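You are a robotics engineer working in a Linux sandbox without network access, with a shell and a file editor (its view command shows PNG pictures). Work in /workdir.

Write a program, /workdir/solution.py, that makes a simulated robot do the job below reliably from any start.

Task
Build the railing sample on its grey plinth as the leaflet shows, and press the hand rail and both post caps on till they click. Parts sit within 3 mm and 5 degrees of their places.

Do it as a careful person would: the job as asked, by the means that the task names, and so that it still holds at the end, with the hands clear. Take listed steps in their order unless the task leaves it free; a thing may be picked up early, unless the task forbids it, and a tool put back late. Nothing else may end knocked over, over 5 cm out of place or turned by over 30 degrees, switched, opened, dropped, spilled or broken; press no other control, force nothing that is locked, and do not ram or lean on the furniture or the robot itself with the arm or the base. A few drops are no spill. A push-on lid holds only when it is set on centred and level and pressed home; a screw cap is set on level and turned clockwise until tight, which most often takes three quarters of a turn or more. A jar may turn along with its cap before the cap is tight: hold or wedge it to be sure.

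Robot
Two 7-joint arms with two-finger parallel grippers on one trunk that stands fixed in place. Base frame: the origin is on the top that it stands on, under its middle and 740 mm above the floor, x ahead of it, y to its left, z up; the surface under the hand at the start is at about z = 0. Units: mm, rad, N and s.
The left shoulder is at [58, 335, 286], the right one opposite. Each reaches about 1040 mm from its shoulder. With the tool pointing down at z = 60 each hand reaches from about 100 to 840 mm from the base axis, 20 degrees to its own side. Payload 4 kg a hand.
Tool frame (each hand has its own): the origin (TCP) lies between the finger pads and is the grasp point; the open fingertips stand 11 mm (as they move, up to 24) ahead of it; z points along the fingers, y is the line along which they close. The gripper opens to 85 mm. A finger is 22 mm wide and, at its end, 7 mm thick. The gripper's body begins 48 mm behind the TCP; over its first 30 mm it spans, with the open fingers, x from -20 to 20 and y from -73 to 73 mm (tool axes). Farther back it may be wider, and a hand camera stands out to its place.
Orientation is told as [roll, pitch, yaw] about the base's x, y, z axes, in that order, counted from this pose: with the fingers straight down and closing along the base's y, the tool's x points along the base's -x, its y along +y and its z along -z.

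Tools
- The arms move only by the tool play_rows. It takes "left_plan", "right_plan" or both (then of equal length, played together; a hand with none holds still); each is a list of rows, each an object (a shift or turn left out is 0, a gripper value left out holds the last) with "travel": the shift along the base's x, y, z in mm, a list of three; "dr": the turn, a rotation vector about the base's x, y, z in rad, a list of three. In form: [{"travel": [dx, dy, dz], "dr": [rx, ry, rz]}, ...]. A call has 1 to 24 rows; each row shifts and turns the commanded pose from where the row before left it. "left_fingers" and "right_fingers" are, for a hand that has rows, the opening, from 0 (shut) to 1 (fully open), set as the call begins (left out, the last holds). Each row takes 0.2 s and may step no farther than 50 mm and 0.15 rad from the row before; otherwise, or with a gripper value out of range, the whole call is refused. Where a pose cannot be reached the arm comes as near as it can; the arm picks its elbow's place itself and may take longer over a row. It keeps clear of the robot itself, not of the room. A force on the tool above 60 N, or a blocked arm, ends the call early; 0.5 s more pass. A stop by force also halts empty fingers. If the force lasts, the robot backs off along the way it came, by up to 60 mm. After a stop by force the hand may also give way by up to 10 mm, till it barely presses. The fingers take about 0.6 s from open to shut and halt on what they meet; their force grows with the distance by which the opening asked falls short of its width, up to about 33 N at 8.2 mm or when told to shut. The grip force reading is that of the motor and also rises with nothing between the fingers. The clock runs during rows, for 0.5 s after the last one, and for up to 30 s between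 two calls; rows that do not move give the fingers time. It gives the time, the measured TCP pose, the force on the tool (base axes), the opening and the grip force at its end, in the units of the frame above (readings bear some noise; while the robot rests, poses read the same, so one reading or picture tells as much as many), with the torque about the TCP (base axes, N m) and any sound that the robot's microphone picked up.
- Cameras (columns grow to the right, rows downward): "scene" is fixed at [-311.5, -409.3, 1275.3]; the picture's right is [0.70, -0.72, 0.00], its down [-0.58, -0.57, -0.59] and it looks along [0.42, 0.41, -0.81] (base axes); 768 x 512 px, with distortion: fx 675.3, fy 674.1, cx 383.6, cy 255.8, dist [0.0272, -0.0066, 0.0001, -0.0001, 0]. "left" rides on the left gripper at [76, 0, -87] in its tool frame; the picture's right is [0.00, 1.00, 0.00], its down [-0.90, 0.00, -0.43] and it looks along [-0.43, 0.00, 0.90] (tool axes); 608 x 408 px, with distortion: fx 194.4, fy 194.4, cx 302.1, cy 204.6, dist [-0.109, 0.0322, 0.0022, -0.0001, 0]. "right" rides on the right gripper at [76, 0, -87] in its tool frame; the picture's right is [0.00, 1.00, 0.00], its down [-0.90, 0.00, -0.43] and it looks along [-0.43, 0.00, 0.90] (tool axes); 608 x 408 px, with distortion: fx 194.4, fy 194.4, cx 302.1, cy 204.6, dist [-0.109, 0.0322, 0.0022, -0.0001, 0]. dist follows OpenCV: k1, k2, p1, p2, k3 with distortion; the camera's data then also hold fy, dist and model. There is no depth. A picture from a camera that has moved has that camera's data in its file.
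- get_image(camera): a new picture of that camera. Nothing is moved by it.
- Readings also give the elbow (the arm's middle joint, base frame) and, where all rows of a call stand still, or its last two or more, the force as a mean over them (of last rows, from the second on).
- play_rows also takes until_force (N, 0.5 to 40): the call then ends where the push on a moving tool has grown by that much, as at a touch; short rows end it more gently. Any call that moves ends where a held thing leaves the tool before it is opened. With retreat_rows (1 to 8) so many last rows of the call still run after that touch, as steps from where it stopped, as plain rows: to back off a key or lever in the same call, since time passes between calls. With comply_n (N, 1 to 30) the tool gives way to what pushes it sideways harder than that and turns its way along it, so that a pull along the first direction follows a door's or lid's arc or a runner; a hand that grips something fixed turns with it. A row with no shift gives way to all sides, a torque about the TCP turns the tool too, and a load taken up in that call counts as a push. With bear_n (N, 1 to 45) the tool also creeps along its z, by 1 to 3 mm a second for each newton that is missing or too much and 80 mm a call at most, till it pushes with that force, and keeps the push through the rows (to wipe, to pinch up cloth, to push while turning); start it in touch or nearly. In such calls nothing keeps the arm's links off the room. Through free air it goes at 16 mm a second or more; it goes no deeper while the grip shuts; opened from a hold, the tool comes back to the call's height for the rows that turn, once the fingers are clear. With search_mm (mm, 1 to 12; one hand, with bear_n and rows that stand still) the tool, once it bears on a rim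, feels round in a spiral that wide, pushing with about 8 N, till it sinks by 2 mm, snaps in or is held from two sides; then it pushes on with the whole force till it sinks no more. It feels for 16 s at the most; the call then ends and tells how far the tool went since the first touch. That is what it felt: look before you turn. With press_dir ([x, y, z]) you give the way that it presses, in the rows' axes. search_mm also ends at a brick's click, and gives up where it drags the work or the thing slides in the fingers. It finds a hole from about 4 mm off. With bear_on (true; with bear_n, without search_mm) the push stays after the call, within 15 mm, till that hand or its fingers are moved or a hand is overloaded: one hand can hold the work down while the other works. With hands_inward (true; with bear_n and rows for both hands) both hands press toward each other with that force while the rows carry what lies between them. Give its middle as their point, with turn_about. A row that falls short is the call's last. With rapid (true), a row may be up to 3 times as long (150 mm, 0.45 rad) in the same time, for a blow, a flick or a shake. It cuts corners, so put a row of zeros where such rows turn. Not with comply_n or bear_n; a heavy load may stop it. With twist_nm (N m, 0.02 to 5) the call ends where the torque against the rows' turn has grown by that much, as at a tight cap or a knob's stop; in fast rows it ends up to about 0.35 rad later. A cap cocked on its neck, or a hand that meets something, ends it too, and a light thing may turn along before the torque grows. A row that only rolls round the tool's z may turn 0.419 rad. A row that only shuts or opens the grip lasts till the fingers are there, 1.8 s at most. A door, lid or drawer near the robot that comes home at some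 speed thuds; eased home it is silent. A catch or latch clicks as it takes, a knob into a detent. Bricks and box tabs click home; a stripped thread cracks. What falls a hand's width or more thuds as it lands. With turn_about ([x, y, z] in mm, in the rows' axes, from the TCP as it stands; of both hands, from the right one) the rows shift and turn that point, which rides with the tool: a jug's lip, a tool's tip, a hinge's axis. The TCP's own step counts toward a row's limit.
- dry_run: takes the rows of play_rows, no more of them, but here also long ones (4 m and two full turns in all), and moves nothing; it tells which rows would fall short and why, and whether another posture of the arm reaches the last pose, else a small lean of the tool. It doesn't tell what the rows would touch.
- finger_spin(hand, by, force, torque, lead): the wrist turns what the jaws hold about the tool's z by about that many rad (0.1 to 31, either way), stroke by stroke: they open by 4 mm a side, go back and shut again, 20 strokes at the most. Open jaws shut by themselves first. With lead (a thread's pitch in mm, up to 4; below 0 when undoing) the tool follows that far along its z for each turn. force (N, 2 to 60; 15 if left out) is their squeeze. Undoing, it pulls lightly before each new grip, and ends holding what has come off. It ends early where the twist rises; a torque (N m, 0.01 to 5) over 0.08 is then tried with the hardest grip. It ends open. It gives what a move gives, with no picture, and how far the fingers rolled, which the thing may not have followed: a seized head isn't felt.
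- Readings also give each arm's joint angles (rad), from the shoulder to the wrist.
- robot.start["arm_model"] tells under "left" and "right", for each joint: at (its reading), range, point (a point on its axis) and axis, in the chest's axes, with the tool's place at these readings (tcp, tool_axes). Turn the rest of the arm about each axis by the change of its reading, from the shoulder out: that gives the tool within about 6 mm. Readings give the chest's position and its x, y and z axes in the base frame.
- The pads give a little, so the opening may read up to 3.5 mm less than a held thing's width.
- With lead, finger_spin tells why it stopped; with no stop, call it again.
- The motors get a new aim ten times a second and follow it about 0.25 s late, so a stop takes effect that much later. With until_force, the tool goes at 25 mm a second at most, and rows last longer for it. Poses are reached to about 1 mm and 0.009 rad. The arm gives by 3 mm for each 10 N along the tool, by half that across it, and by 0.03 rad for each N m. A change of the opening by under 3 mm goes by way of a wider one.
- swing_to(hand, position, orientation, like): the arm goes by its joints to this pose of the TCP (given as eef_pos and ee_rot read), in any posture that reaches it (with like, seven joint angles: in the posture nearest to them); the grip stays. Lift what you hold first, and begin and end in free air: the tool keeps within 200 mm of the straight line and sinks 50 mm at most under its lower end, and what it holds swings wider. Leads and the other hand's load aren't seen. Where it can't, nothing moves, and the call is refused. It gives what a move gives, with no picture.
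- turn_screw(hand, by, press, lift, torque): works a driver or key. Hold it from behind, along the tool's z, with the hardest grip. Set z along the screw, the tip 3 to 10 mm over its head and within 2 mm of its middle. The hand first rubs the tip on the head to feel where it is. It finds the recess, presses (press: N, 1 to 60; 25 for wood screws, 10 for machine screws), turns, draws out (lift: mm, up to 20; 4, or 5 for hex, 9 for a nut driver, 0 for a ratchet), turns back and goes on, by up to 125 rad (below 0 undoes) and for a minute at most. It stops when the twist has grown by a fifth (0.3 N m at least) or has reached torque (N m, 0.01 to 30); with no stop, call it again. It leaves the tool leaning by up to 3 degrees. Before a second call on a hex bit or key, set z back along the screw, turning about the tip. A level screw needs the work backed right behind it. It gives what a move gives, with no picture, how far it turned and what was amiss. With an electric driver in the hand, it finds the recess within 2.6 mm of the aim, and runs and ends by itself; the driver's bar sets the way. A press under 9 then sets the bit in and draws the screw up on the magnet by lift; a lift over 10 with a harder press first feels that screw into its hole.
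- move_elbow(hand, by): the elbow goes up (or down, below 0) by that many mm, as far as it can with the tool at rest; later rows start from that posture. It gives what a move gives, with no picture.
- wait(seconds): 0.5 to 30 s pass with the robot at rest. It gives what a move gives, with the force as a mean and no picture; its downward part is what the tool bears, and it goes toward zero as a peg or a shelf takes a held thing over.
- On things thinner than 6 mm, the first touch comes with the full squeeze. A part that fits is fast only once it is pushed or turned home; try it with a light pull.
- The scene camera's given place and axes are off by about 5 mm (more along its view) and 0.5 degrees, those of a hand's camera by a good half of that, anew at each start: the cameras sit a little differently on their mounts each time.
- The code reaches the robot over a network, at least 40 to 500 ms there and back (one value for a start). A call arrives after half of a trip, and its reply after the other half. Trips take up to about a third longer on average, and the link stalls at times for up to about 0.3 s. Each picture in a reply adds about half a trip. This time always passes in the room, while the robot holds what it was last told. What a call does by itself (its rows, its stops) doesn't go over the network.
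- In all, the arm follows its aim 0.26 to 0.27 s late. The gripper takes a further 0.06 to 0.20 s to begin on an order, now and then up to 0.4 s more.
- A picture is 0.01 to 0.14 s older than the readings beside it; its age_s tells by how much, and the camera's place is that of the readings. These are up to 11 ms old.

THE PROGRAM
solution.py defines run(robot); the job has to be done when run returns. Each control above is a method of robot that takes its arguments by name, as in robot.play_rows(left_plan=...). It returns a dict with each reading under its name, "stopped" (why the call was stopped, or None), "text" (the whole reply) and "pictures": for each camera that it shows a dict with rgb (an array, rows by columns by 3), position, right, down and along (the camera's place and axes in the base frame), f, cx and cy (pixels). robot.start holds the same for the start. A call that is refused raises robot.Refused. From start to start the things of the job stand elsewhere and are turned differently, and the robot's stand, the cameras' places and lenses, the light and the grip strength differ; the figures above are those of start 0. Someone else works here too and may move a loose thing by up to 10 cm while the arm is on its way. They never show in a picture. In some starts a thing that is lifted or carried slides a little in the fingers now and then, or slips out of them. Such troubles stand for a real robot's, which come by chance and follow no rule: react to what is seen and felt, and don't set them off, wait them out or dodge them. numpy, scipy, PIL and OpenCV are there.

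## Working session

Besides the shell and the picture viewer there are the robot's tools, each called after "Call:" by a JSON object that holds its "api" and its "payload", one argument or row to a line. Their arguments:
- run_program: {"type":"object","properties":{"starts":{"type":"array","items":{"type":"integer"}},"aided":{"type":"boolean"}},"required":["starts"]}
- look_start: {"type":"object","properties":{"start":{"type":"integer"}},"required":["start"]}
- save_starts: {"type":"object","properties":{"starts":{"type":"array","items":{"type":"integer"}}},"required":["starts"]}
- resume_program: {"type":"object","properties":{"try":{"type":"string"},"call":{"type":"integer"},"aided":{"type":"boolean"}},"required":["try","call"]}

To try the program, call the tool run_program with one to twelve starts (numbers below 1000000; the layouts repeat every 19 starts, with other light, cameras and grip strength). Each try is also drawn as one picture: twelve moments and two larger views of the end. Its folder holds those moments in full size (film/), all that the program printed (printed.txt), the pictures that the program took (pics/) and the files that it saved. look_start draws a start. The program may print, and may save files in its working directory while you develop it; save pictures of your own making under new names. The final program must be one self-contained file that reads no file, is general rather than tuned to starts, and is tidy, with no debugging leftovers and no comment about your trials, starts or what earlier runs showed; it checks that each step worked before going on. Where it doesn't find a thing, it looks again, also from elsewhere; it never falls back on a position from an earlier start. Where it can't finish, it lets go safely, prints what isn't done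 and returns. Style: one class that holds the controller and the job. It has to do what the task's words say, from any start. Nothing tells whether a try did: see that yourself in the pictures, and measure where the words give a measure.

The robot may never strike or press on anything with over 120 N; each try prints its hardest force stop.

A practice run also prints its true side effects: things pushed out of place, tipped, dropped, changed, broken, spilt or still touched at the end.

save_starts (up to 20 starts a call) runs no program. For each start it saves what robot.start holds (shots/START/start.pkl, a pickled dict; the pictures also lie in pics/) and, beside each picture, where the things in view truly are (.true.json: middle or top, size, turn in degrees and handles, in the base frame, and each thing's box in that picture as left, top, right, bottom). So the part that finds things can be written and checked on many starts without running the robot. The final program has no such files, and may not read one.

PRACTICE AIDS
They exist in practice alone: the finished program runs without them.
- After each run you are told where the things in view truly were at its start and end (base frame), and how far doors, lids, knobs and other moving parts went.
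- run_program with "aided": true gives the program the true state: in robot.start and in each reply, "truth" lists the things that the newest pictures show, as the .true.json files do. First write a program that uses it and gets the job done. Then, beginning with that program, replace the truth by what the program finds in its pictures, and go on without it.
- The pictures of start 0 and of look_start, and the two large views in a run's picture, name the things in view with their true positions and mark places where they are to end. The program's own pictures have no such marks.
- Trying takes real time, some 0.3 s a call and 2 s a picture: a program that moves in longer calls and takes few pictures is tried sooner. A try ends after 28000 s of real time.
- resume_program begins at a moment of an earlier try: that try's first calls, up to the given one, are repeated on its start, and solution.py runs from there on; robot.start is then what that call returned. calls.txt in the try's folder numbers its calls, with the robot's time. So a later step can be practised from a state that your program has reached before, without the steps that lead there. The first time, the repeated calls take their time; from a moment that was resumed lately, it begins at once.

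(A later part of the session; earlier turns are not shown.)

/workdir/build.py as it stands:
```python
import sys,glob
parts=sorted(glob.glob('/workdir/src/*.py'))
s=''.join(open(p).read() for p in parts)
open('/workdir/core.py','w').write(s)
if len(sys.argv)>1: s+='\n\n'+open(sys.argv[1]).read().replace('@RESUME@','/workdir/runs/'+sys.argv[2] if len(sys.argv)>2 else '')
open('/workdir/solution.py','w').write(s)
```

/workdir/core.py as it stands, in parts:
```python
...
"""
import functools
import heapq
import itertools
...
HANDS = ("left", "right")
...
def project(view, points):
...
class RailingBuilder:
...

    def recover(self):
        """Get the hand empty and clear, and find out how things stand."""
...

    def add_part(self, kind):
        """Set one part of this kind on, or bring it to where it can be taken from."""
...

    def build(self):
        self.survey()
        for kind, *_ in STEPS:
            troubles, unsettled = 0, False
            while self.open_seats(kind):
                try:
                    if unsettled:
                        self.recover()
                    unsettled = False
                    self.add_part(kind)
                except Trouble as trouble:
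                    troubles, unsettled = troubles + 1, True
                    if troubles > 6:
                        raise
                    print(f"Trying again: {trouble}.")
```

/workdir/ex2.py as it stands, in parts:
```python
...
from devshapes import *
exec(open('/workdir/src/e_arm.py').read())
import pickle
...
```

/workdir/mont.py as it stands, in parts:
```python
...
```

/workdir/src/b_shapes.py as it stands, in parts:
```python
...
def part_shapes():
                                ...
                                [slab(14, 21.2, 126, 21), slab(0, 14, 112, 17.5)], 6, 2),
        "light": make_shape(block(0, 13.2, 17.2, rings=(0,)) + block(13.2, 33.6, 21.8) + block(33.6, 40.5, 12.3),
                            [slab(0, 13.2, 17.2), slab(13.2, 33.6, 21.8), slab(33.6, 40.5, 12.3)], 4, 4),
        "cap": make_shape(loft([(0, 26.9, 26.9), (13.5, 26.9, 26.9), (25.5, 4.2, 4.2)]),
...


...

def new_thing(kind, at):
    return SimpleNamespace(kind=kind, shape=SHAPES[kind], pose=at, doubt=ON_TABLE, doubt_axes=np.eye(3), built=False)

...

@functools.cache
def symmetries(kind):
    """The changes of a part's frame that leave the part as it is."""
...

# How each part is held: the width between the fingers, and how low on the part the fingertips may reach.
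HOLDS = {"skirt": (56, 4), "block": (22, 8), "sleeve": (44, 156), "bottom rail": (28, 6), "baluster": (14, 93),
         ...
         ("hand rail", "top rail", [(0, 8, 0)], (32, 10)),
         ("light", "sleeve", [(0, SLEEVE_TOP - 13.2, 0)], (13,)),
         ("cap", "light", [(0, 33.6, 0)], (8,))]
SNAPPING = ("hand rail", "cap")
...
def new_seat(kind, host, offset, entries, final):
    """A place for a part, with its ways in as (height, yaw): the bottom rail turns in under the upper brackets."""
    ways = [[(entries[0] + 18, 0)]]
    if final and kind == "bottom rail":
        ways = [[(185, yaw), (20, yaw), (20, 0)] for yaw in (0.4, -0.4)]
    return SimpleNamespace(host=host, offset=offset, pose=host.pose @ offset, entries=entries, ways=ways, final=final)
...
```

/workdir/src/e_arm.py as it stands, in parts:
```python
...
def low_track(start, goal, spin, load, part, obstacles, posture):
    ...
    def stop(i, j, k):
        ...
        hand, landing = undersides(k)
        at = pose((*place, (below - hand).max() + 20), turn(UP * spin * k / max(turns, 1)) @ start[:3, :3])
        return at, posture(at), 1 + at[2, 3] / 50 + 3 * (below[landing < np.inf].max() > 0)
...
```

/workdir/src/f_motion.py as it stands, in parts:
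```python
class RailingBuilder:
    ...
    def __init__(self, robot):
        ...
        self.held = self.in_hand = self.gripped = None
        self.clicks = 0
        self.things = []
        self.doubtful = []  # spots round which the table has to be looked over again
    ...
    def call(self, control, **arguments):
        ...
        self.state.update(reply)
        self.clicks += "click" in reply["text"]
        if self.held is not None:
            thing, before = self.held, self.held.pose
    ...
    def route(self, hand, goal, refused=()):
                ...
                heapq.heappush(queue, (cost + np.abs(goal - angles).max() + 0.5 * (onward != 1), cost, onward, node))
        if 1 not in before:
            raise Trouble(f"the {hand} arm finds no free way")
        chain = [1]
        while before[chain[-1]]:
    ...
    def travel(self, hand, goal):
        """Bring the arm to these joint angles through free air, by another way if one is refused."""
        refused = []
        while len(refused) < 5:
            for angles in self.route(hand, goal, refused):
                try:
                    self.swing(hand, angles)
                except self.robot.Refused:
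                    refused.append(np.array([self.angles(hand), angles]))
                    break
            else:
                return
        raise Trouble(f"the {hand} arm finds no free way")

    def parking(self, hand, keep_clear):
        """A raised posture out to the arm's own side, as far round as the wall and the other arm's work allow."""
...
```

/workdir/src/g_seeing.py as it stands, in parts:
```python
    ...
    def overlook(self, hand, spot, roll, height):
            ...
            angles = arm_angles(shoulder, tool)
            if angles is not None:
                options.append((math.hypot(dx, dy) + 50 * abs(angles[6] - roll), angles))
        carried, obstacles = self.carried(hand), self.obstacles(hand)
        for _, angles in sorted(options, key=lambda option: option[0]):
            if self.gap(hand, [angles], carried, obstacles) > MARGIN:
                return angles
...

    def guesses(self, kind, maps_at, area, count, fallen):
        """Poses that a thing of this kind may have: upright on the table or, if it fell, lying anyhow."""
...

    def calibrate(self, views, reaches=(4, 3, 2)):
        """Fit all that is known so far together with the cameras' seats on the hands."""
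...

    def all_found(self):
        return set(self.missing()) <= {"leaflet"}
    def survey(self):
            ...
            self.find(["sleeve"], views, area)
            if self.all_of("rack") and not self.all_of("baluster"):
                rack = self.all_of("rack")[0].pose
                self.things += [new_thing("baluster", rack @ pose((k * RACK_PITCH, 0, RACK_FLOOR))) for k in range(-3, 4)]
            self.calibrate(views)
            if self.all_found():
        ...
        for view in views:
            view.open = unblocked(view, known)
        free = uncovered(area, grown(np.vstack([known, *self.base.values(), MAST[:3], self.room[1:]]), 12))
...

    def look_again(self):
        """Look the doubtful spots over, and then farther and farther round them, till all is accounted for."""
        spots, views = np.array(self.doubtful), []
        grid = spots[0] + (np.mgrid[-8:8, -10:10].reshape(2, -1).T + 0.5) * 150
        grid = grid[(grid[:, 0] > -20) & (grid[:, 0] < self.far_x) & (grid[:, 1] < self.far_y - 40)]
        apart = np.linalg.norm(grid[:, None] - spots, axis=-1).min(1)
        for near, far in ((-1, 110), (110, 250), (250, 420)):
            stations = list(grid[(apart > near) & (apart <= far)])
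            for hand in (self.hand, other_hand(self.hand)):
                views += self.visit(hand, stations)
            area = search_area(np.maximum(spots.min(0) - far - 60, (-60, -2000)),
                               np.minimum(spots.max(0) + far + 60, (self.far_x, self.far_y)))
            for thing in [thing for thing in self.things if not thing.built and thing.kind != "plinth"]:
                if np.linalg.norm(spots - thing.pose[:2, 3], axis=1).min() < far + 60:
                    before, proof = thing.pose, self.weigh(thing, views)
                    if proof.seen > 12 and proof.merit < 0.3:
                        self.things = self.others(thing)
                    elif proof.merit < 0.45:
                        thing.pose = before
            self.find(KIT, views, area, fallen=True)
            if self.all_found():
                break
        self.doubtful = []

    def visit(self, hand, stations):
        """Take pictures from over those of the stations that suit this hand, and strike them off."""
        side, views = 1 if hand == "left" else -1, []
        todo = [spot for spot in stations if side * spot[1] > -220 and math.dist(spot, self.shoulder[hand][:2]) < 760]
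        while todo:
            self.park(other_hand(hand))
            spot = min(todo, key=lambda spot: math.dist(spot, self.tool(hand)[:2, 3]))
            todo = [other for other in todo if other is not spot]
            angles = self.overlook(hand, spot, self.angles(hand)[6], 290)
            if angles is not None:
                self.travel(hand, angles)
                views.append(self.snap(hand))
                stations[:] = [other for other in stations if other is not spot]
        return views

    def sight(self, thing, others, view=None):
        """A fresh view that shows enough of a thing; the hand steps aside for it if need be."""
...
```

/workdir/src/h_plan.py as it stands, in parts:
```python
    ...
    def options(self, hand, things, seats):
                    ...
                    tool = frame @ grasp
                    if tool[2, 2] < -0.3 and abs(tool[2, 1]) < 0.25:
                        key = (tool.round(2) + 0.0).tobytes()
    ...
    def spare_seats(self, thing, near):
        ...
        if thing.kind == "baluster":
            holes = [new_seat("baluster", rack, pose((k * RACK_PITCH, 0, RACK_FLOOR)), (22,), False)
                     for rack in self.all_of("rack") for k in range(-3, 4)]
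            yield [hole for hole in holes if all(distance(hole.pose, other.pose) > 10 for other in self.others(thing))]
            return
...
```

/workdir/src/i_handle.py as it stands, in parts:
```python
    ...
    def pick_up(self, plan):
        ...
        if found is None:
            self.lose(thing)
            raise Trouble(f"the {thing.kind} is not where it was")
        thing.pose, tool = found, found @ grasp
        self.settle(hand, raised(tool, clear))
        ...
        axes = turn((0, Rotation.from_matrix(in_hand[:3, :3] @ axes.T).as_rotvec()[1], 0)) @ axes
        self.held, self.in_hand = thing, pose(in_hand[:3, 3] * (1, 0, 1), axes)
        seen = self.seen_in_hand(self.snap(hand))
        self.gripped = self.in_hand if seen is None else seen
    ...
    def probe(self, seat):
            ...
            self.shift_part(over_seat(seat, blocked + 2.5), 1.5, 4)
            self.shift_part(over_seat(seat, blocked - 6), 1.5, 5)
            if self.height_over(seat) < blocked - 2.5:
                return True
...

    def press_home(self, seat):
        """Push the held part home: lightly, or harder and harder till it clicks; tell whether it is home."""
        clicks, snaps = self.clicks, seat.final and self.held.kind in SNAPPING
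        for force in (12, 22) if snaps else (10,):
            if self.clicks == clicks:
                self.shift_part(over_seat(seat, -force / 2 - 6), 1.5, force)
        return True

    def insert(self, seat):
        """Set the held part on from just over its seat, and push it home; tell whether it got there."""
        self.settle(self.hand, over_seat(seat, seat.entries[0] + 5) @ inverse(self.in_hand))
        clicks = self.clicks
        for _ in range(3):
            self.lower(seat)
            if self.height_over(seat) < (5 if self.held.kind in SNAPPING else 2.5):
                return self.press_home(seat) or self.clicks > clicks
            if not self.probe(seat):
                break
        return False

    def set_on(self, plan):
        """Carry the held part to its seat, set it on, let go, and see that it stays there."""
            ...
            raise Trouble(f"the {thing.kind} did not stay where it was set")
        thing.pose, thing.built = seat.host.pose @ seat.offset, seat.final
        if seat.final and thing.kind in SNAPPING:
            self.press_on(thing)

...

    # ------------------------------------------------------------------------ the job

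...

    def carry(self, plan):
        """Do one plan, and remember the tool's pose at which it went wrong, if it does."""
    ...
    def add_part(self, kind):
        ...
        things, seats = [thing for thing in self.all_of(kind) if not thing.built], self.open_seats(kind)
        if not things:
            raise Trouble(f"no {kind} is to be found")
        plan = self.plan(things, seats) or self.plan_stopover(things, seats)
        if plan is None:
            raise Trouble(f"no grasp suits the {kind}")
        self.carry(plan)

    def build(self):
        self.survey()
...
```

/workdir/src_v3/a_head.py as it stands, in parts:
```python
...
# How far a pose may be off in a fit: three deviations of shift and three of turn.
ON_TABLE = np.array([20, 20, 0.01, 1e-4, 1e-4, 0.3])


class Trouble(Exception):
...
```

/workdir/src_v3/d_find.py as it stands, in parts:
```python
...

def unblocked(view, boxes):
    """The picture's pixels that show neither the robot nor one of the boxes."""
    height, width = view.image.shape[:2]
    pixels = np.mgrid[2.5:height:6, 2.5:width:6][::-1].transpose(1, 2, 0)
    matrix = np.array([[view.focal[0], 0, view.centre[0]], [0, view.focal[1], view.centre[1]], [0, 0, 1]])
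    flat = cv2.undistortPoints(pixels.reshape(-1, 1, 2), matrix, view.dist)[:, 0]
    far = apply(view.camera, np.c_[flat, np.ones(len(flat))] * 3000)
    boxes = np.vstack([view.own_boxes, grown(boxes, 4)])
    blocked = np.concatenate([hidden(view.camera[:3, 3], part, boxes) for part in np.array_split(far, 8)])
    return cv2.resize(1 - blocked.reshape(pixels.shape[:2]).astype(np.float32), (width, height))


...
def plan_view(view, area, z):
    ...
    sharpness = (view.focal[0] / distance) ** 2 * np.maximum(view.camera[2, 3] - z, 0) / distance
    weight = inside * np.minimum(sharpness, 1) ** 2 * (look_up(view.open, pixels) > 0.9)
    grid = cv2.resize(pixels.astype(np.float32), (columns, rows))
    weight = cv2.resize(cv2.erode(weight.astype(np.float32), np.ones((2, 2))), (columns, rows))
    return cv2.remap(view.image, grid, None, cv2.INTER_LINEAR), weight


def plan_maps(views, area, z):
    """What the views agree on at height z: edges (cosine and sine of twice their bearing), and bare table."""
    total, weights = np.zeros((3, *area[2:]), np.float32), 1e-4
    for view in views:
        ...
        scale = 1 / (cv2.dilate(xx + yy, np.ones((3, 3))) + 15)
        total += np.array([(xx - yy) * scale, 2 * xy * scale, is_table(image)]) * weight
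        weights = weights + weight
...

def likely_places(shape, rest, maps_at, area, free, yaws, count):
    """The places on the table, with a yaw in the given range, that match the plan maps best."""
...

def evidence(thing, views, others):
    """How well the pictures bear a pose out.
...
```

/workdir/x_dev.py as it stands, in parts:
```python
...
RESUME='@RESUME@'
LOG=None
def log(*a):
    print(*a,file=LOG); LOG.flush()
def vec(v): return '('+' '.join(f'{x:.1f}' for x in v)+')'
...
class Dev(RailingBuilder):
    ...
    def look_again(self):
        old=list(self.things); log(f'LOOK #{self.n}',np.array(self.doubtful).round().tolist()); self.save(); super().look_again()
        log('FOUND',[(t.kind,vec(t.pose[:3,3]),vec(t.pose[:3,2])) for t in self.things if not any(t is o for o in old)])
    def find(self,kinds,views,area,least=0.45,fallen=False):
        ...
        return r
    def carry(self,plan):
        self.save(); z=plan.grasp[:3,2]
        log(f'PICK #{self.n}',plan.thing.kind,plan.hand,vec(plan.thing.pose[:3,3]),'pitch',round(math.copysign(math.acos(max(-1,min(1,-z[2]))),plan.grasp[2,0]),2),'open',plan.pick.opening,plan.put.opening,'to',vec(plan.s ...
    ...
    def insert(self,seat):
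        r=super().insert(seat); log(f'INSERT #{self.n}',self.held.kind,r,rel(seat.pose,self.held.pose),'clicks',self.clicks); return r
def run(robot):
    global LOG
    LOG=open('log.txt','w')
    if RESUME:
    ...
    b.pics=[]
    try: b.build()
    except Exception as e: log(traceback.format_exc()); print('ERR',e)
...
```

```bash
cd /workdir && cat > ed.py <<'EOF'
def sub(f,a,b):
    f='/workdir/'+f; s=open(f).read(); assert s.count(a)==1,(f,a,s.count(a)); open(f,'w').write(s.replace(a,b))
def between(f,a,z,b):
    f='/workdir/'+f; s=open(f).read(); i=s.index(a); j=s.index(z,i) if z else len(s); open(f,'w').write(s[:i]+b+s[j:])
EOF
python - <<'EOF'
from ed import *
# --- shapes
sub('src/b_shapes.py','''block(0, 13.2, 17.2, rings=(0,)) + block(13.2, 33.6, 21.8) + block(33.6, 40.5, 12.3),
                            [slab(0, 13.2, 17.2), slab(13.2, 33.6, 21.8), slab(33.6, 40.5, 12.3)], 4, 4)''',
'''block(0, 12, 17.2, rings=(0,)) + block(12, 34, 21.8) + block(34, 41, 12.3),
                            [slab(0, 12, 17.2), slab(12, 34, 21.8), slab(34, 41, 12.3)], 4, 4)''')
sub('src/b_shapes.py','[(0, SLEEVE_TOP - 13.2, 0)], (13,))','[(0, SLEEVE_TOP - 12, 0)], (12,))')
sub('src/b_shapes.py','[(0, 33.6, 0)], (8,))','[(0, 34, 0)], (7,))')
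sub('src/b_shapes.py','ways = [[(entries[0] + 18, 0)]]','ways = [[(entries[0] + 22, 0)]]')
sub('src/b_shapes.py','[(185, yaw), (20, yaw), (20, 0)]','[(190, yaw), (24, yaw), (24, 0)]')
between('src/b_shapes.py','@functools.cache\ndef fallen_poses','# How each part is held','''def resting(kind, axes):
    """The part turned like this, with its lowest point on the table and its middle over the origin."""
    points = SHAPES[kind].points @ axes.T
    return pose(np.r_[-(points.min(0) + points.max(0))[:2] / 2, -points[:, 2].min()], axes)


@functools.cache
def fallen_poses(kind):
    """The other ways than upright in which a part can rest on a flat top."""
    quarter = math.pi / 2
    tilts = {"sleeve": [(quarter, 0), (-quarter, 0), (0, quarter), (0, -quarter)], "baluster": [(0, quarter)],
             "block": [(0, quarter)], "skirt": [(0, quarter)], "light": [(0, quarter), (0, math.pi)],
             "cap": [(0, quarter), (0, math.pi - 0.49), (0, math.pi)], "bottom rail": [(quarter, 0)],
             "top rail": [(quarter, 0)], "hand rail": [(math.pi, 0)]}
    return [resting(kind, turn((*tilt, 0))) for tilt in tilts.get(kind, [])]


@functools.cache
def leaning_poses(kind):
    """The ways in which a part can lean on something, in steps that move its ends by about a finger's width."""
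    step = min(0.35, 32 / np.ptp(SHAPES[kind].points, axis=0).max())
    last = {"sleeve": 2.2, "light": math.pi, "cap": math.pi}.get(kind, 0.7 if "rail" in kind else math.pi / 2)
    axes = [(0, 1, 0), (0, -1, 0), (1, 0, 0), (-1, 0, 0)][:4 if kind == "sleeve" else kind in HOLDS]
    return [resting(kind, turn(np.multiply(axis, tilt))) for axis in axes for tilt in np.arange(step, last, step)]


''')
sub('src/a_head.py','''ON_TABLE = np.array([20, 20, 0.01, 1e-4, 1e-4, 0.3])
''','''ON_TABLE = np.array([20, 20, 0.01, 1e-4, 1e-4, 0.3])
LEANING = np.array([20, 20, 10, 0.2, 0.2, 0.3])
''')
sub('src/b_shapes.py','''def new_thing(kind, at):
    return SimpleNamespace(kind=kind, shape=SHAPES[kind], pose=at, doubt=ON_TABLE,''','''def new_thing(kind, at, doubt=ON_TABLE):
    return SimpleNamespace(kind=kind, shape=SHAPES[kind], pose=at, doubt=doubt,''')
sub('src/e_arm.py','(below - hand).max() + 20','(below - hand).max() + 22')
# --- finding
sub('src/d_find.py','''def unblocked(view, boxes):
    """The picture's pixels that show neither the robot nor one of the boxes."""
''','''def unblocked(view, solid, flat=()):
    """The pixels that show neither the robot, nor one of the solid things, nor an edge of one of the flat ones."""
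''')
sub('src/d_find.py','''    flat = cv2.undistortPoints(pixels.reshape(-1, 1, 2), matrix, view.dist)[:, 0]
    far = apply(view.camera, np.c_[flat, np.ones(len(flat))] * 3000)
    boxes = np.vstack([view.own_boxes, grown(boxes, 4)])
''','''    rays = cv2.undistortPoints(pixels.reshape(-1, 1, 2), matrix, view.dist)[:, 0]
    far = apply(view.camera, np.c_[rays, np.ones(len(rays))] * 3000)
    boxes = np.vstack([view.own_boxes, grown(boxes_of(solid), 4)])
''')
sub('src/d_find.py','''    return cv2.resize(1 - blocked.reshape(pixels.shape[:2]).astype(np.float32), (width, height))
''','''    mask = cv2.resize(1 - blocked.reshape(pixels.shape[:2]).astype(np.float32), (width, height)) > 0.9
    mask, boxes = cv2.erode(mask.astype(np.float32), np.ones((5, 5))), boxes_of(flat)
    for thing in flat:
        for pixel in visible_edges(view, thing, boxes).pixels:
            cv2.circle(mask, np.round(pixel).astype(int).tolist(), 3, 0, -1)
    return mask
''')
sub('src/d_find.py','''    weight = inside * np.minimum(sharpness, 1) ** 2 * (look_up(view.open, pixels) > 0.9)
''','''    weight = inside * np.minimum(sharpness, 1) ** 2
''')
sub('src/d_find.py','''    return cv2.remap(view.image, grid, None, cv2.INTER_LINEAR), weight
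''','''    image, shown = (cv2.remap(picture, grid, None, cv2.INTER_LINEAR) for picture in (view.image, view.open))
    return image, weight * shown
''')
sub('src/d_find.py','''edges (cosine and sine of twice their bearing), and bare table."""
    total, weights = np.zeros((3,''','''edges (cosine and sine of twice their bearing), bare table, black."""
    total, weights = np.zeros((4,''')
sub('src/d_find.py','''2 * xy * scale, is_table(image)]) * weight''','''2 * xy * scale, is_table(image), image[..., 1] < 50]) * weight''')
between('src/d_find.py','def likely_places','def evidence','''def likely_places(kind, rest, maps_at, area, free, yaws, count):
    """The places on the table, with a yaw in the given range, that match the plan maps best, as (score, place)."""
    edges, body, ring = template(SHAPES[kind], rest)
    points = np.vstack([edges[:, :3], body, ring])
    levels = np.where(points[:, 2] < 45, np.round(points[:, 2] / 4.5) * 4.5, np.round(points[:, 2] / 9) * 9)
    radius = np.linalg.norm(points[:, :2], axis=1).max()
    pad = int(radius / CELL) + 2
    maps = {z: np.pad(maps_at(z), ((0, 0), (pad, pad), (pad, pad))) for z in set(levels)}
    x0, y0, rows, columns = area
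    factors = np.zeros((len(points), 4))
    factors[len(edges):-len(ring), 2:] = np.array([-1, kind == "baluster"]) / len(body)
    factors[-len(ring):, 2] = 0.4 / len(ring)
    best, best_yaw = np.zeros((2, rows, columns), np.float32)
    for yaw in np.linspace(*yaws, int((yaws[1] - yaws[0]) * radius / 5) + 2, endpoint=False):
        bearings = 2 * (edges[:, 3] + yaw)
        factors[:len(edges), :2] = np.c_[np.cos(bearings), np.sin(bearings)] / len(edges)
        cells = np.round((points @ turn(UP * yaw).T)[:, :2] / CELL).astype(int) + pad
        score = np.zeros((rows, columns), np.float32)
        for n, channel in zip(*np.nonzero(factors)):
            i, j = cells[n]
            cv2.scaleAdd(maps[levels[n]][channel, i:i + rows, j:j + columns], factors[n, channel], score, score)
        best_yaw[score > best] = yaw
        np.maximum(best, score, best)
    best *= free
    peaks = np.argwhere((best == ndimage.maximum_filter(best, 9)) & (best > 0.1))
    peaks = sorted(peaks, key=lambda cell: -best[tuple(cell)])[:count]
    return [(best[i, j], pose((x0 + i * CELL, y0 + j * CELL, 0), yaw=best_yaw[i, j])) for i, j in peaks]


''')
between('src/g_seeing.py','    def guesses','    def calibrate','''    def guesses(self, kind, rests, maps_at, area, free, count, doubt=ON_TABLE):
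        """Things of this kind at the places, and in those of the resting poses, that match the plan maps best."""
        ranked = []
        for rest in rests:
            upright, lying = abs(rest[2, 2]) > 0.999, abs(rest[2, 2]) < 0.001
            period = 2 * math.pi / (SHAPES[kind].turns if upright else 1)
            alike = 1 if kind != "sleeve" else 4 if upright else 2 if lying else 1
            yaws = (-0.5, 0.5) if kind == "leaflet" else (0, period / alike)
            ranked += [(score, [place @ pose(yaw=k * period / alike) @ rest for k in range(alike)])
                       for score, place in likely_places(kind, rest, maps_at, area, free, yaws, count)]
        ranked = sorted(ranked, key=lambda pair: -pair[0])[:count * min(len(rests), 3)]
        return [new_thing(kind, at, doubt) for _, poses in ranked for at in poses]

    def fallen_guesses(self, kind, maps_at, area, count):
        """Guesses at a part that may have come to rest anyhow: on the table, on the plinth, in a hole or a seat."""
        things, floors = [], [(0, np.ones(area[2:], bool))]
        floors += [(PLINTH_TOP, ~uncovered(area, grown(boxes_of([plinth]), 20))) for plinth in self.all_of("plinth")]
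        for level, free in floors if kind in HOLDS else floors[:1]:
            for rests, doubt in (([np.eye(4)] + fallen_poses(kind), ON_TABLE), (leaning_poses(kind), LEANING)):
                things += self.guesses(kind, [raised(rest, level) for rest in rests], maps_at, area, free, count, doubt)
        things += [new_thing(kind, hole) for hole in self.rack_holes() if kind == "baluster"]
        return things + [new_thing(kind, over_seat(seat, height), LEANING / 3)
                         for seat in self.open_seats(kind) for height in (0, *seat.entries)]

    def rack_holes(self):
        return [rack.pose @ pose((k * RACK_PITCH, 0, RACK_FLOOR)) for rack in self.all_of("rack") for k in range(-3, 4)]

    def weigh(self, thing, views, others):
        """Fit a thing to the views that are nearest to it, and tell how well they bear it out."""
        near = sorted(views, key=lambda view: distance(view.camera, thing.pose))[:7]
        refine([thing], near, others)
        return evidence(thing, near, others)

    def find(self, kinds, views, area, least=0.45, fallen=False):
        """Search the area for the missing things of these kinds, and add those that the views bear out."""
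        flat = [thing for thing in self.things if fallen and thing.kind not in ("leaflet", "sleeve", "baluster")]
        for view in views:
            view.open = unblocked(view, self.others(*flat), flat)
        maps_at = functools.cache(lambda z: plan_maps(views, area, z))
        for kind in [kind for kind in kinds if kind in self.missing()]:
            count, free = KIT[kind][0] - len(self.all_of(kind)) + 3, uncovered(area, grown(boxes_of(self.things), 6))
            things = (self.fallen_guesses(kind, maps_at, area, count) if fallen
                      else self.guesses(kind, [np.eye(4)], maps_at, area, free, count))
            merits = []
            for thing in things:
                proof = self.weigh(thing, views, self.things)
                mirages = sum(distance(thing.pose, at) < 8 for at in self.mirages)
                merits.append(proof.merit * (proof.seen > 12) - 0.06 * (thing.doubt is not ON_TABLE) - 0.1 * mirages)
            for merit, thing in sorted(zip(merits, things), key=lambda pair: -pair[0]):
                if kind in self.missing() and merit > least and self.has_room(thing):
                    self.things.append(thing)
                    boxes = boxes_of([thing])
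                    self.clutter = self.clutter[[box[3] > 100 or clearance(box[None], boxes) > 5
                                                 for box in self.clutter]]

    def has_room(self, thing):
        """Whether a thing can be where it seems to be, given all the others."""
        holders = ("rack", "bottom rail") if thing.kind == "baluster" and thing.pose[2, 2] > 0.99 else ()
        boxes = boxes_of([other for other in self.things if other.kind not in holders])
        return (clearance(boxes_of([thing]), np.vstack([boxes, self.room[:1], MAST])) > (-20 if self.seat_of(thing) else -5)
                and all(distance(thing.pose, twin.pose) > 12 for twin in self.all_of(thing.kind)))

''')
sub('src/g_seeing.py','''            if self.all_of("rack") and not self.all_of("baluster"):
                rack = self.all_of("rack")[0].pose
                self.things += [new_thing("baluster", rack @ pose((k * RACK_PITCH, 0, RACK_FLOOR))) for k in range(-3, 4)]
''','''            if not self.all_of("baluster"):
                self.things += [new_thing("baluster", hole) for hole in self.rack_holes()]
''')
sub('src/g_seeing.py','view.open = unblocked(view, known)','view.open = unblocked(view, self.things)')
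between('src/g_seeing.py','    def look_again','    def sight','''    def look_again(self):
        """Look the doubtful spots over, and then farther and farther round them, till all is accounted for."""
        spots, views = np.array(self.doubtful), []
        self.searches += 1
        grid = spots[0] + (np.mgrid[-8:8, -10:10].reshape(2, -1).T + (self.searches / 2) % 1) * 150
        grid = grid[(grid[:, 0] > -20) & (grid[:, 0] < self.far_x) & (grid[:, 1] < self.far_y - 40)]
        apart = np.linalg.norm(grid[:, None] - spots, axis=-1).min(1)
        for near, far in ((-1, 155), (155, 280), (280, 430)):
            stations = list(grid[(apart > near) & (apart <= far)])
            for hand in (self.hand, other_hand(self.hand)):
                views += self.visit(hand, stations)
            area = search_area(np.maximum(spots.min(0) - far - 50, (-60, -2000)),
                               np.minimum(spots.max(0) + far + 50, (self.far_x, self.far_y)))
            self.find_build(views)
            for thing in [thing for thing in self.others(*self.built()) if thing.kind != "leaflet"]:
                if np.linalg.norm(spots - thing.pose[:2, 3], axis=1).min() < far + 50:
                    before, proof = thing.pose, self.weigh(thing, views, self.others(thing))
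                    if proof.seen > 12 and proof.merit < 0.35:
                        self.things = self.others(thing)
                    elif proof.seen <= 12 or proof.merit < 0.5:
                        thing.pose = before
            self.find([kind for kind in KIT if kind != "leaflet"], views, area, fallen=True)
            if self.all_found():
                self.doubtful, self.searches = [], 0
                return

    def find_build(self, views):
        """Find the plinth again with all that is built on it, if the views show that it has moved."""
        whole, others = joined(self.built()), self.others(*self.built())
        trials = [changed(whole)]
        proofs = [self.weigh(trials[0], views, others)]
        if proofs[0].seen < 40:
            return
        if proofs[0].support < 0.55:
            area = search_area(whole.pose[:2, 3] - 320, whole.pose[:2, 3] + 320)
            for view in views:
                view.open = unblocked(view, others)
            yaws, maps_at = yaw_of(whole.pose) + np.array([-0.8, 0.8]), lambda z: plan_maps(views, area, z)
            trials += [changed(whole, pose=at) for _, at in likely_places("plinth", np.eye(4), maps_at, area, 1, yaws, 4)]
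            proofs += [self.weigh(trial, views, others) for trial in trials[1:]]
        self.shift_build(trials[np.argmax([proof.support for proof in proofs])].pose)

    def visit(self, hand, stations):
        """Take pictures from over those of the stations that suit this hand, and strike them off."""
        side, views = 1 if hand == "left" else -1, []
        todo = [spot for spot in stations if side * spot[1] > -260 and math.dist(spot, self.shoulder[hand][:2]) < 760]
        while todo:
            spot = min(todo, key=lambda spot: math.dist(spot, self.tool(hand)[:2, 3]))
            todo = [other for other in todo if other is not spot]
            self.park(other_hand(hand))
            angles = self.overlook(hand, spot, self.angles(hand)[6], 290)
            if angles is not None and self.route(hand, angles):
                self.travel(hand, angles)
                views.append(self.snap(hand))
                stations[:] = [other for other in stations if other is not spot]
        return views

''')
sub('src/g_seeing.py','''                    if angles is not None:
                        self.travel(hand, angles)
                        views.append(self.snap(hand))
        return views
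''','''                    if angles is not None and self.route(hand, angles):
                        self.travel(hand, angles)
                        views.append(self.snap(hand))
        return views
''')
sub('src/f_motion.py','''        if 1 not in before:
            raise Trouble(f"the {hand} arm finds no free way")
        chain = [1]''','''        if 1 not in before:
            return []
        chain = [1]''')
between('src/f_motion.py','        refused = []\n        while len(refused) < 5','    def parking','''        refused = []
        while len(refused) < 5 and (route := self.route(hand, goal, refused)):
            try:
                for angles in route:
                    self.swing(hand, angles)
                return
            except self.robot.Refused:
                refused.append(np.array([self.angles(hand), angles]))
        raise Trouble(f"the {hand} arm finds no free way")

''')
sub('src/f_motion.py','''        self.clicks = 0
''','''        self.clicked = False  # whether a click was heard since the last part was picked up
        self.searches = 0
        self.mirages = []  # poses at which a closer look did not show what seemed to be there
''')
sub('src/f_motion.py','''        self.clicks += "click" in reply["text"]
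''','''        self.clicked |= any(sound in reply["text"].partition("heard:")[2] for sound in ("snap", "click"))
''')
sub('src/h_plan.py','''            holes = [new_seat("baluster", rack, pose((k * RACK_PITCH, 0, RACK_FLOOR)), (22,), False)
                     for rack in self.all_of("rack") for k in range(-3, 4)]
''','''            holes = [new_seat("baluster", rack, inverse(rack.pose) @ hole, (22,), False)
                     for rack in self.all_of("rack") for hole in self.rack_holes()]
''')
sub('src/h_plan.py','abs(tool[2, 1]) < 0.25','abs(tool[2, 1]) < (0.3 if thing.kind == "baluster" else 0.55)')
sub('src/i_handle.py','''            self.lose(thing)
            raise Trouble(f"the {thing.kind} is not where it was")''','''            self.lose(thing)
            self.mirages.append(thing.pose)
            raise Trouble(f"the {thing.kind} is not where it was")''')
sub('src/i_handle.py','''        self.held, self.in_hand = thing, pose(in_hand[:3, 3] * (1, 0, 1), axes)
''','''        self.held, self.in_hand, self.clicked = thing, pose(in_hand[:3, 3] * (1, 0, 1), axes), False
''')
between('src/i_handle.py','    def press_home','    def set_on','''    def press_home(self, seat):
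        """Push the held part home: lightly, or harder and harder till it clicks; tell whether it is home."""
        snaps = seat.final and self.held.kind in SNAPPING
        for force in (12, 18, 25) if snaps else (10,):
            self.shift_part(over_seat(seat, -force / 2 - 6), 1.5, force)
            if self.clicked:
                break
        return self.clicked or not snaps

    def insert(self, seat):
        """Set the held part on from just over its seat, and push it home; tell whether it got there."""
        self.settle(self.hand, over_seat(seat, seat.entries[0] + 6) @ inverse(self.in_hand))
        for _ in range(4):
            self.lower(seat)
            if self.clicked or self.height_over(seat) < (4.5 if self.held.kind in SNAPPING else 2.5):
                return self.press_home(seat)
            if not (self.check_hold(self.snap(self.hand)) or self.probe(seat)):
                break
        return self.clicked

''')
between('src/i_handle.py','        if seat.final and thing.kind in SNAPPING:\n            self.press_on','    # ------------------------------------------------------------------------ the job','\n')
sub('src/i_handle.py','''            self.shift_part(over_seat(seat, blocked - 6), 1.5, 5)
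            if self.height_over(seat) < blocked - 2.5:''','''            self.shift_part(over_seat(seat, blocked - 6), 1.5, 5)
            if self.clicked or self.height_over(seat) < blocked - 2.5:''')
sub('src/i_handle.py','''    def carry(self, plan):''','''    def seat_of(self, thing):
        """The open seat in or on which a part lies, if any."""
        for seat in self.open_seats(thing.kind):
            offset = apply(inverse(seat.pose), thing.pose[:3, 3])
            if math.hypot(*offset[:2]) < 4 and -3 < offset[2] < seat.entries[0] + 3 and thing.pose[2, 2] > 0.98:
                return seat
        return None

    def carry(self, plan):''')
sub('src/i_handle.py','''        if not things:
            raise Trouble(f"no {kind} is to be found")
''','''        if not things:
            self.doubtful = self.doubtful or [seats[0].pose[:2, 3]]
            raise Trouble(f"no {kind} is to be found")
        for thing in things if kind in SNAPPING and self.clicked else ():
            if self.seat_of(thing):
                thing.pose, thing.built = self.seat_of(thing).pose, True
                return
''')
sub('src/i_handle.py','''        thing.pose, thing.built = seat.host.pose @ seat.offset, seat.final
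''','''        thing.pose, thing.built, self.clicked = seat.host.pose @ seat.offset, seat.final, False
''')
sub('x_dev.py',"'clicks',self.clicks","'clicked',self.clicked")
EOF
python build.py x_dev.py; cat > t14.py <<'EOF'
from dv import *
run,n,ln=sys.argv[1:4]
b=loadb(f'runs/{run}/state_{n}.pkl'); views,area,things=pickle.load(open(f'runs/{run}/look_{ln}.pkl','rb'))
for v in views: v.image=v.image.astype(np.float32)
for t in things: t.shape=SHAPES[t.kind]
b.things=things; b.mirages=[]; old=list(things)
L=[]; w=b.weigh
def weigh(t,v,o):
    g=t.pose; p=w(t,v,o); L.append((p.merit*(p.seen>12),g,t,p)); return p
b.weigh=weigh
t0=time.time(); b.find(b.missing(),views,area,fallen=True); print(len(views),'views',len(L),'guesses',round(time.time()-t0,1),'s')
L.sort(key=lambda x:-x[0])
for m,g,t,p in L[:int(sys.argv[4]) if len(sys.argv)>4 else 5]: print(t.kind,g[:3,3].round(),g[:3,2],'->',t.pose[:3,3].round(),t.pose[:3,2],f'{m:.2f} sup {p.support:.2f} gaps {p.gaps:.2f} seen {p.seen:.0f}',p.colour.round(),t.doubt is ON_TABLE, any(t is x for x in b.things))
T=[t for t in b.things if not any(t is o for o in old)] or [L[0][2]]
c=apply(T[0].pose,T[0].shape.inner.mean(0)); views.sort(key=lambda v:np.linalg.norm(v.camera[:3,3]-c))
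ims=[]
for v in views[:6]:
    u=np.clip(project(v,c)[0].astype(int),(100,100),(508,308)); ims.append(draw(v,T,2,(u[0]-100,u[1]-100,u[0]+100,u[1]+100)))
mont(ims,3,'v/m.png',1)
EOF
python t14.py 015_start2 306 314; python t14.py 015_start10 236 244
```

```text
4 views 53 guesses 5.2 s
baluster [292.  15.   0.] [0. 0. 1.] -> [292.  14.   0.] [-0.  0.  1.] 0.80 sup 0.89 gaps 0.19 seen 83 [34. 30. 27.] True True
baluster [407.   5.  28.] [0. 0. 1.] -> [406.   8.  28.] [-0. -0.  1.] 0.45 sup 0.48 gaps 0.00 seen 47 [65. 50. 46.] True False
baluster [431. -60.   3.] [-0.25  0.64  0.72] -> [428. -61.   4.] [-0.24  0.64  0.73] 0.42 sup 0.44 gaps 0.02 seen 49 [69. 55. 51.] False False
baluster [424. -51.  34.] [-0.18  0.94  0.3 ] -> [423. -50.  38.] [-0.19  0.93  0.3 ] 0.41 sup 0.44 gaps 0.00 seen 62 [72. 56. 53.] False False
baluster [420. -27.   0.] [0. 0. 1.] -> [419. -25.  -0.] [ 0. -0.  1.] 0.40 sup 0.51 gaps 0.00 seen 18 [64. 48. 42.] True False
4 views 61 guesses 6.1 s
baluster [533.  79.   6.] [-0.95 -0.03  0.3 ] -> [532.  78.   5.] [-0.95 -0.03  0.3 ] 0.92 sup 0.92 gaps 0.00 seen 75 [42. 34. 34.] False True
baluster [405.  70.   7.] [1.   0.07 0.05] -> [406.  69.  22.] [ 0.99  0.08 -0.1 ] 0.80 sup 0.80 gaps 0.00 seen 55 [41. 33. 32.] False False
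baluster [531.  81.   7.] [-0.99 -0.1   0.  ] -> [533.  79.   7.] [-0.99 -0.1   0.  ] 0.68 sup 0.74 gaps 0.13 seen 51 [42. 34. 34.] True False
baluster [519.  76.   4.] [-0.85  0.07  0.53] -> [518.  77.   4.] [-0.83  0.05  0.55] 0.66 sup 0.66 gaps 0.00 seen 80 [44. 36. 36.] False False
baluster [376.  66.  35.] [0.99 0.14 0.05] -> [377.  68.  32.] [0.99 0.12 0.04] 0.66 sup 0.70 gaps 0.06 seen 70 [37. 29. 27.] False False
```

View /workdir/v/m.png

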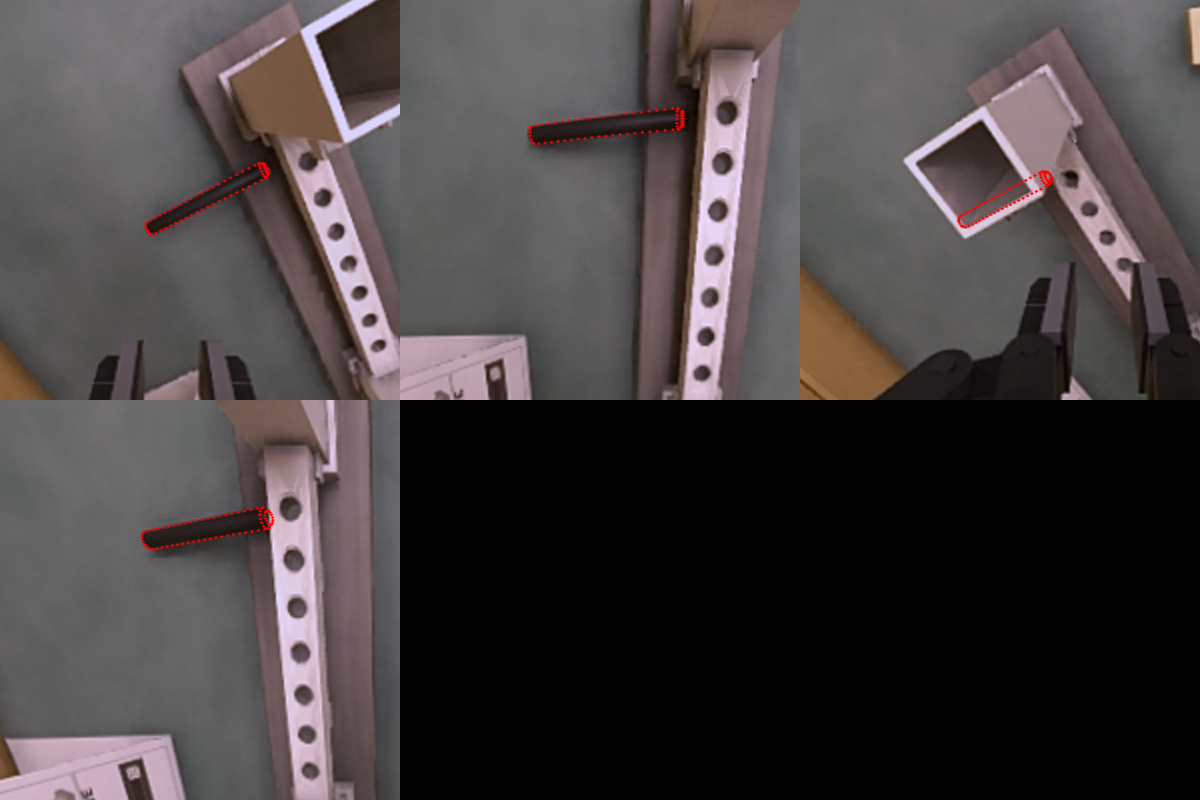

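```bash
cd /workdir && python - <<'EOF'
from ed import *
sub('src/g_seeing.py','''            self.find([kind for kind in KIT if kind != "leaflet"], views, area, fallen=True)
''','''            self.find([kind for kind in KIT if kind != "leaflet"], views, area, max(0.45, least - 0.05 * self.searches), True)
''')
sub('src/g_seeing.py','for near, far in ((-1, 155), (155, 280), (280, 430)):','for near, far, least in ((-1, 155, 0.67), (155, 280, 0.62), (280, 430, 0.57)):')
between('src/i_handle.py','    def build(self):','','''    def build(self):
        """Go through the leaflet's steps; after a mishap, recover and try again."""
        self.survey()
        for kind, *_ in STEPS:
            troubles, unsettled = 0, not self.all_found()
            while self.open_seats(kind):
                try:
                    if unsettled:
                        self.recover()
                    unsettled = False
                    self.add_part(kind)
                except (Trouble, self.robot.Refused) as trouble:
                    troubles, unsettled = troubles + 1, True
                    if troubles > 6 + KIT[kind][0]:
                        raise
                    print(f"Trying again: {trouble}.")

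    def stand_clear(self):
        """Let go of what is still held, on a support, and take both hands away from the work."""
        hand = self.hand
        with contextlib.suppress(Trouble, self.robot.Refused):
            self.put_down()
        if self.held is not None:
            width, self.held = HOLDS[self.held.kind][0], None
            self.slide(hand, raised(self.tool(hand), 20 - self.tool(hand)[2, 3]), step=5, until_force=4)
            self.fingers(hand, width + 10)
        with contextlib.suppress(Trouble, self.robot.Refused):
            self.withdraw(hand, 30)
            self.park(hand)

    def do_job(self):
        try:
            self.build()
        except (Trouble, self.robot.Refused) as trouble:
            print(f"Giving up: {trouble}.")
        finally:
            self.stand_clear()
        placed_kinds = [thing.kind for thing in self.things if thing.built]
        undone = [f"{KIT[kind][0] - placed_kinds.count(kind)} x {kind}" for kind, *_ in STEPS
                  if placed_kinds.count(kind) < KIT[kind][0]]
        print("Not set on: " + ", ".join(undone) + "." if undone else "The railing is built.")


def run(robot):
    RailingBuilder(robot).do_job()
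''')
between('src/i_handle.py','    def recover(self):','    def add_part','''    def put_down(self):
        """Set the held part, if there is one, down on a free place."""
        if self.held is not None:
            plan = self.plan_put_down()
            if plan is None:
                raise Trouble(f"there is no room to put the {self.held.kind} down")
            self.set_on(plan)

    def recover(self):
        """Get the hand empty and clear, and find out how things stand."""
        self.put_down()
        self.withdraw(self.hand, 40)
        if self.doubtful:
            self.look_again()

''')
sub('src/a_head.py','import functools\n','import contextlib\nimport functools\n')
sub('src/i_handle.py','troubles, unsettled = 0, not self.all_found()','troubles, unsettled = 0, False')
sub('src/g_seeing.py','''            if self.all_found():
                break
        known''','''            if self.all_found():
                break
        if not self.all_of("plinth"):
            raise Trouble("the plinth is not to be found")
        known''')
sub('x_dev.py','''    def carry(self,plan):
        self.save();''','''    drop=None; dropped=()
    def follow(self,hand,tools,**g):
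        if self.held is not None and self.drop is not None and len(tools)>3 and not g:
            T=poses_between([self.aim[hand]]+tools,15); f=self.drop; self.drop=None
            super().follow(hand,T[1:max(2,int(len(T)*f))]); t=self.held; self.held=None
            self.fingers(hand,HOLDS[t.kind][0]+6); self.lose(t); log('DROP',t.kind,vec(t.pose[:3,3])); raise Trouble('test drop')
        return super().follow(hand,tools,**g)
    def carry(self,plan):
        k=plan.thing.kind; key=(k,len(self.open_seats(k))); self.drop=None
        if CHAOS and key not in self.dropped:
            self.dropped+=(key,)
            if RNG.random()<CHAOS*{'baluster':0.6,'light':1.5,'cap':1.5}.get(k,1): self.drop=RNG.uniform(0.55,1.02)
        self.save();''')
sub('x_dev.py',"LOG=None\n","LOG=None\nCHAOS=@CHAOS@\n")
sub('x_dev.py',"    global LOG\n","    global LOG,RNG\n    RNG=np.random.default_rng(int(robot.start['pictures']['scene']['rgb'].sum()) if not RESUME else 1)\n")
sub('x_dev.py',"try: b.build()","try: b.do_job()")
sub('x_dev.py',"""    def all_found(self):""","""    def stand_clear(self):
        log('END',sum(t.built for t in self.things)); self.save(); super().stand_clear()
    def add_part(self,kind):
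        try: super().add_part(kind)
        except Trouble as e:
            if str(e).startswith('no '): log(f'TROUBLE #{self.n}',e); self.save()
            raise
    def recover(self):
        try: super().recover()
        except Trouble as e: log(f'TROUBLE #{self.n} in recovery',e); self.save(); raise
    def all_found(self):""")
sub('x_dev.py',"vec(t.pose[:3,3]),vec(t.pose[:3,2]))","vec(apply(t.pose,t.shape.inner.mean(0))),vec(t.pose[:3,2]))")
open('build.py','w').write('''import sys,glob,os
s=''.join(open(p).read() for p in sorted(glob.glob('/workdir/src/*.py')))
open('/workdir/core.py','w').write(s)
if len(sys.argv)>1: s+='\\n\\n'+open(sys.argv[1]).read().replace('@RESUME@','/workdir/runs/'+sys.argv[2] if len(sys.argv)>2 else '').replace('@CHAOS@',os.environ.get('CHAOS','0'))
open('/workdir/solution.py','w').write(s)
''')
EOF
CHAOS=0.2 python build.py x_dev.py; python -m pyflakes core.py 2>/dev/null | head; cat t10.py | head -30; python t8.py 2>&1 | tail -5; free -m
```

```text
from dv import *
def mkb(n):
    T,C,M,area=pickle.load(open(f'v/scene{n}.pkl','rb')); r=Fake(n); b=RailingBuilder(r)
    for t in T: t.shape=SHAPES[t.kind]
    b.things=T; b.clutter=C
    rack=b.all_of('rack')[0].pose; b.things+=[new_thing("baluster", rack @ pose((k * RACK_PITCH, 0, 8))) for k in range(-3, 4)]
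    return b
if __name__=='__main__':
  for n in map(int,sys.argv[1:]):
    b=mkb(n); out=[]; t0=time.process_time()
    for step in STEPS:
        while seats:=b.open_seats(step[0]):
            things=[t for t in b.all_of(step[0]) if not t.built]
            p=b.plan(things,seats) or b.plan_stopover(things,seats)
            if p:
                h=p.hand; b.hand=h; b.held=p.thing; b.in_hand=inverse(p.grasp); p.thing.pose=raised(p.frame,14); b.opening[h]=HOLDS[step[0]][0]
                def put(hand,q):
                    T=arm_frames(b.shoulder[hand],q)[2]; b.aim[hand]=T; b.state[hand+'_joint angles']=q*JOINT_SIGNS[hand]; b.state[hand+'_eef_pos']=T[:3,3]; b.state[hand+'_ee_rot']=Rotation.from_matrix(T[:3,:3]@DOWN_AXES).as_euler('xyz')
                put(other_hand(h),b.parking(other_hand(h),p.room)); put(h,arm_angles(b.shoulder[h],p.thing.pose@p.grasp))
                res=[]; b.follow=lambda hand,tools:res.append(np.array([(t@b.in_hand)[:3,3] for t in tools])); b.withdraw=b.approach=lambda *a:None
                t1=time.process_time(); b.bring(over_seat(p.seat,*p.way[0])); b.held=None
                info='SWING' if not res else f"L{np.linalg.norm(np.diff(res[0][:,:2],axis=0),axis=1).sum():.0f}/{math.dist(res[0][0,:2],res[0][-1,:2]):.0f}z{np.median(res[0][:,2]):.0f}"
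                info+=f"t{time.process_time()-t1:.0f}" if time.process_time()-t1>1.5 else ''
            if p is None: t,s=things[0],seats[0]; out.append(f'{step[0]}:NONE@{t.pose[:2,3].round()}')
            else:
                t,s=p.thing,p.seat; z=p.grasp[:3,2]; out.append(f'{step[0][:3]}{"" if s.final else "STOP"}:{info}')
                b.state[p.hand+'_joint angles']=p.put.chain[0]*JOINT_SIGNS[p.hand]
            t.pose=s.pose; t.built=s.final
    print(n,round(time.process_time()-t0),' '.join(out))
               total        used        free      shared  buff/cache   available
Mem:            3984         377        3536          13         291        3607
Swap:              0           0           0
```

```bash
cd /workdir && cat > t8.py <<'EOF'
from dv import *
for n in map(int,sys.argv[1:]):
    V,fx,fy=loadv(n); b=RailingBuilder(Fake(n)); b.far_x,b.far_y=fx,fy
    b.views=[]; b.slide=lambda *a,**k:None; pend=[[v for v in V if v.hand in HANDS]]
    b.sweep=lambda *a: pend.pop() if pend else []
    t0=time.process_time(); b.survey()
    print(n,b.missing(),round(time.process_time()-t0),len(b.clutter),[x for x in truth_err(n,b.things) if x[1]>2 or abs(x[2])>2])
EOF
(python t8.py 0 2 6 7 > v/o1.txt 2>&1 &) ; python t8.py 8 10 11 16; sleep 5; cat v/o1.txt
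```

```text
8 ['leaflet'] 39 47 []
10 ['leaflet'] 39 43 []
11 ['leaflet'] 39 55 []
16 ['leaflet'] 36 43 [('sleeve', np.float64(2.4), 0)]
```

```bash
cd /workdir && sleep 20; cat v/o1.txt; cp -r src/. src_v3/
```

```text
0 ['leaflet'] 63 59 []
2 ['leaflet'] 41 55 []
6 ['leaflet'] 35 43 []
7 ['leaflet'] 38 57 []
```

```bash
cd /workdir && python - <<'EOF'
from ed import *
between('src/g_seeing.py','        return (clearance(boxes_of([thing]), np.vstack([boxes, self.room[:1]','    def calibrate','''        return (clearance(boxes_of([thing]), np.vstack([boxes, MAST])) > (-20 if self.seat_of(thing) else -5)
                and apply(thing.pose, thing.shape.points)[:, 2].min() > -5
                and all(distance(thing.pose, twin.pose) > 12 for twin in self.all_of(thing.kind)))

''')
EOF
CHAOS=0.2 python build.py x_dev.py; python t8.py 8; python t14.py 015_start10 236 244 1
```

```text
8 [] 37 15 []
4 views 61 guesses 6.9 s
baluster [533.  79.   6.] [-0.95 -0.03  0.3 ] -> [532.  78.   5.] [-0.95 -0.03  0.3 ] 0.92 sup 0.92 gaps 0.00 seen 75 [42. 34. 34.] False True
```

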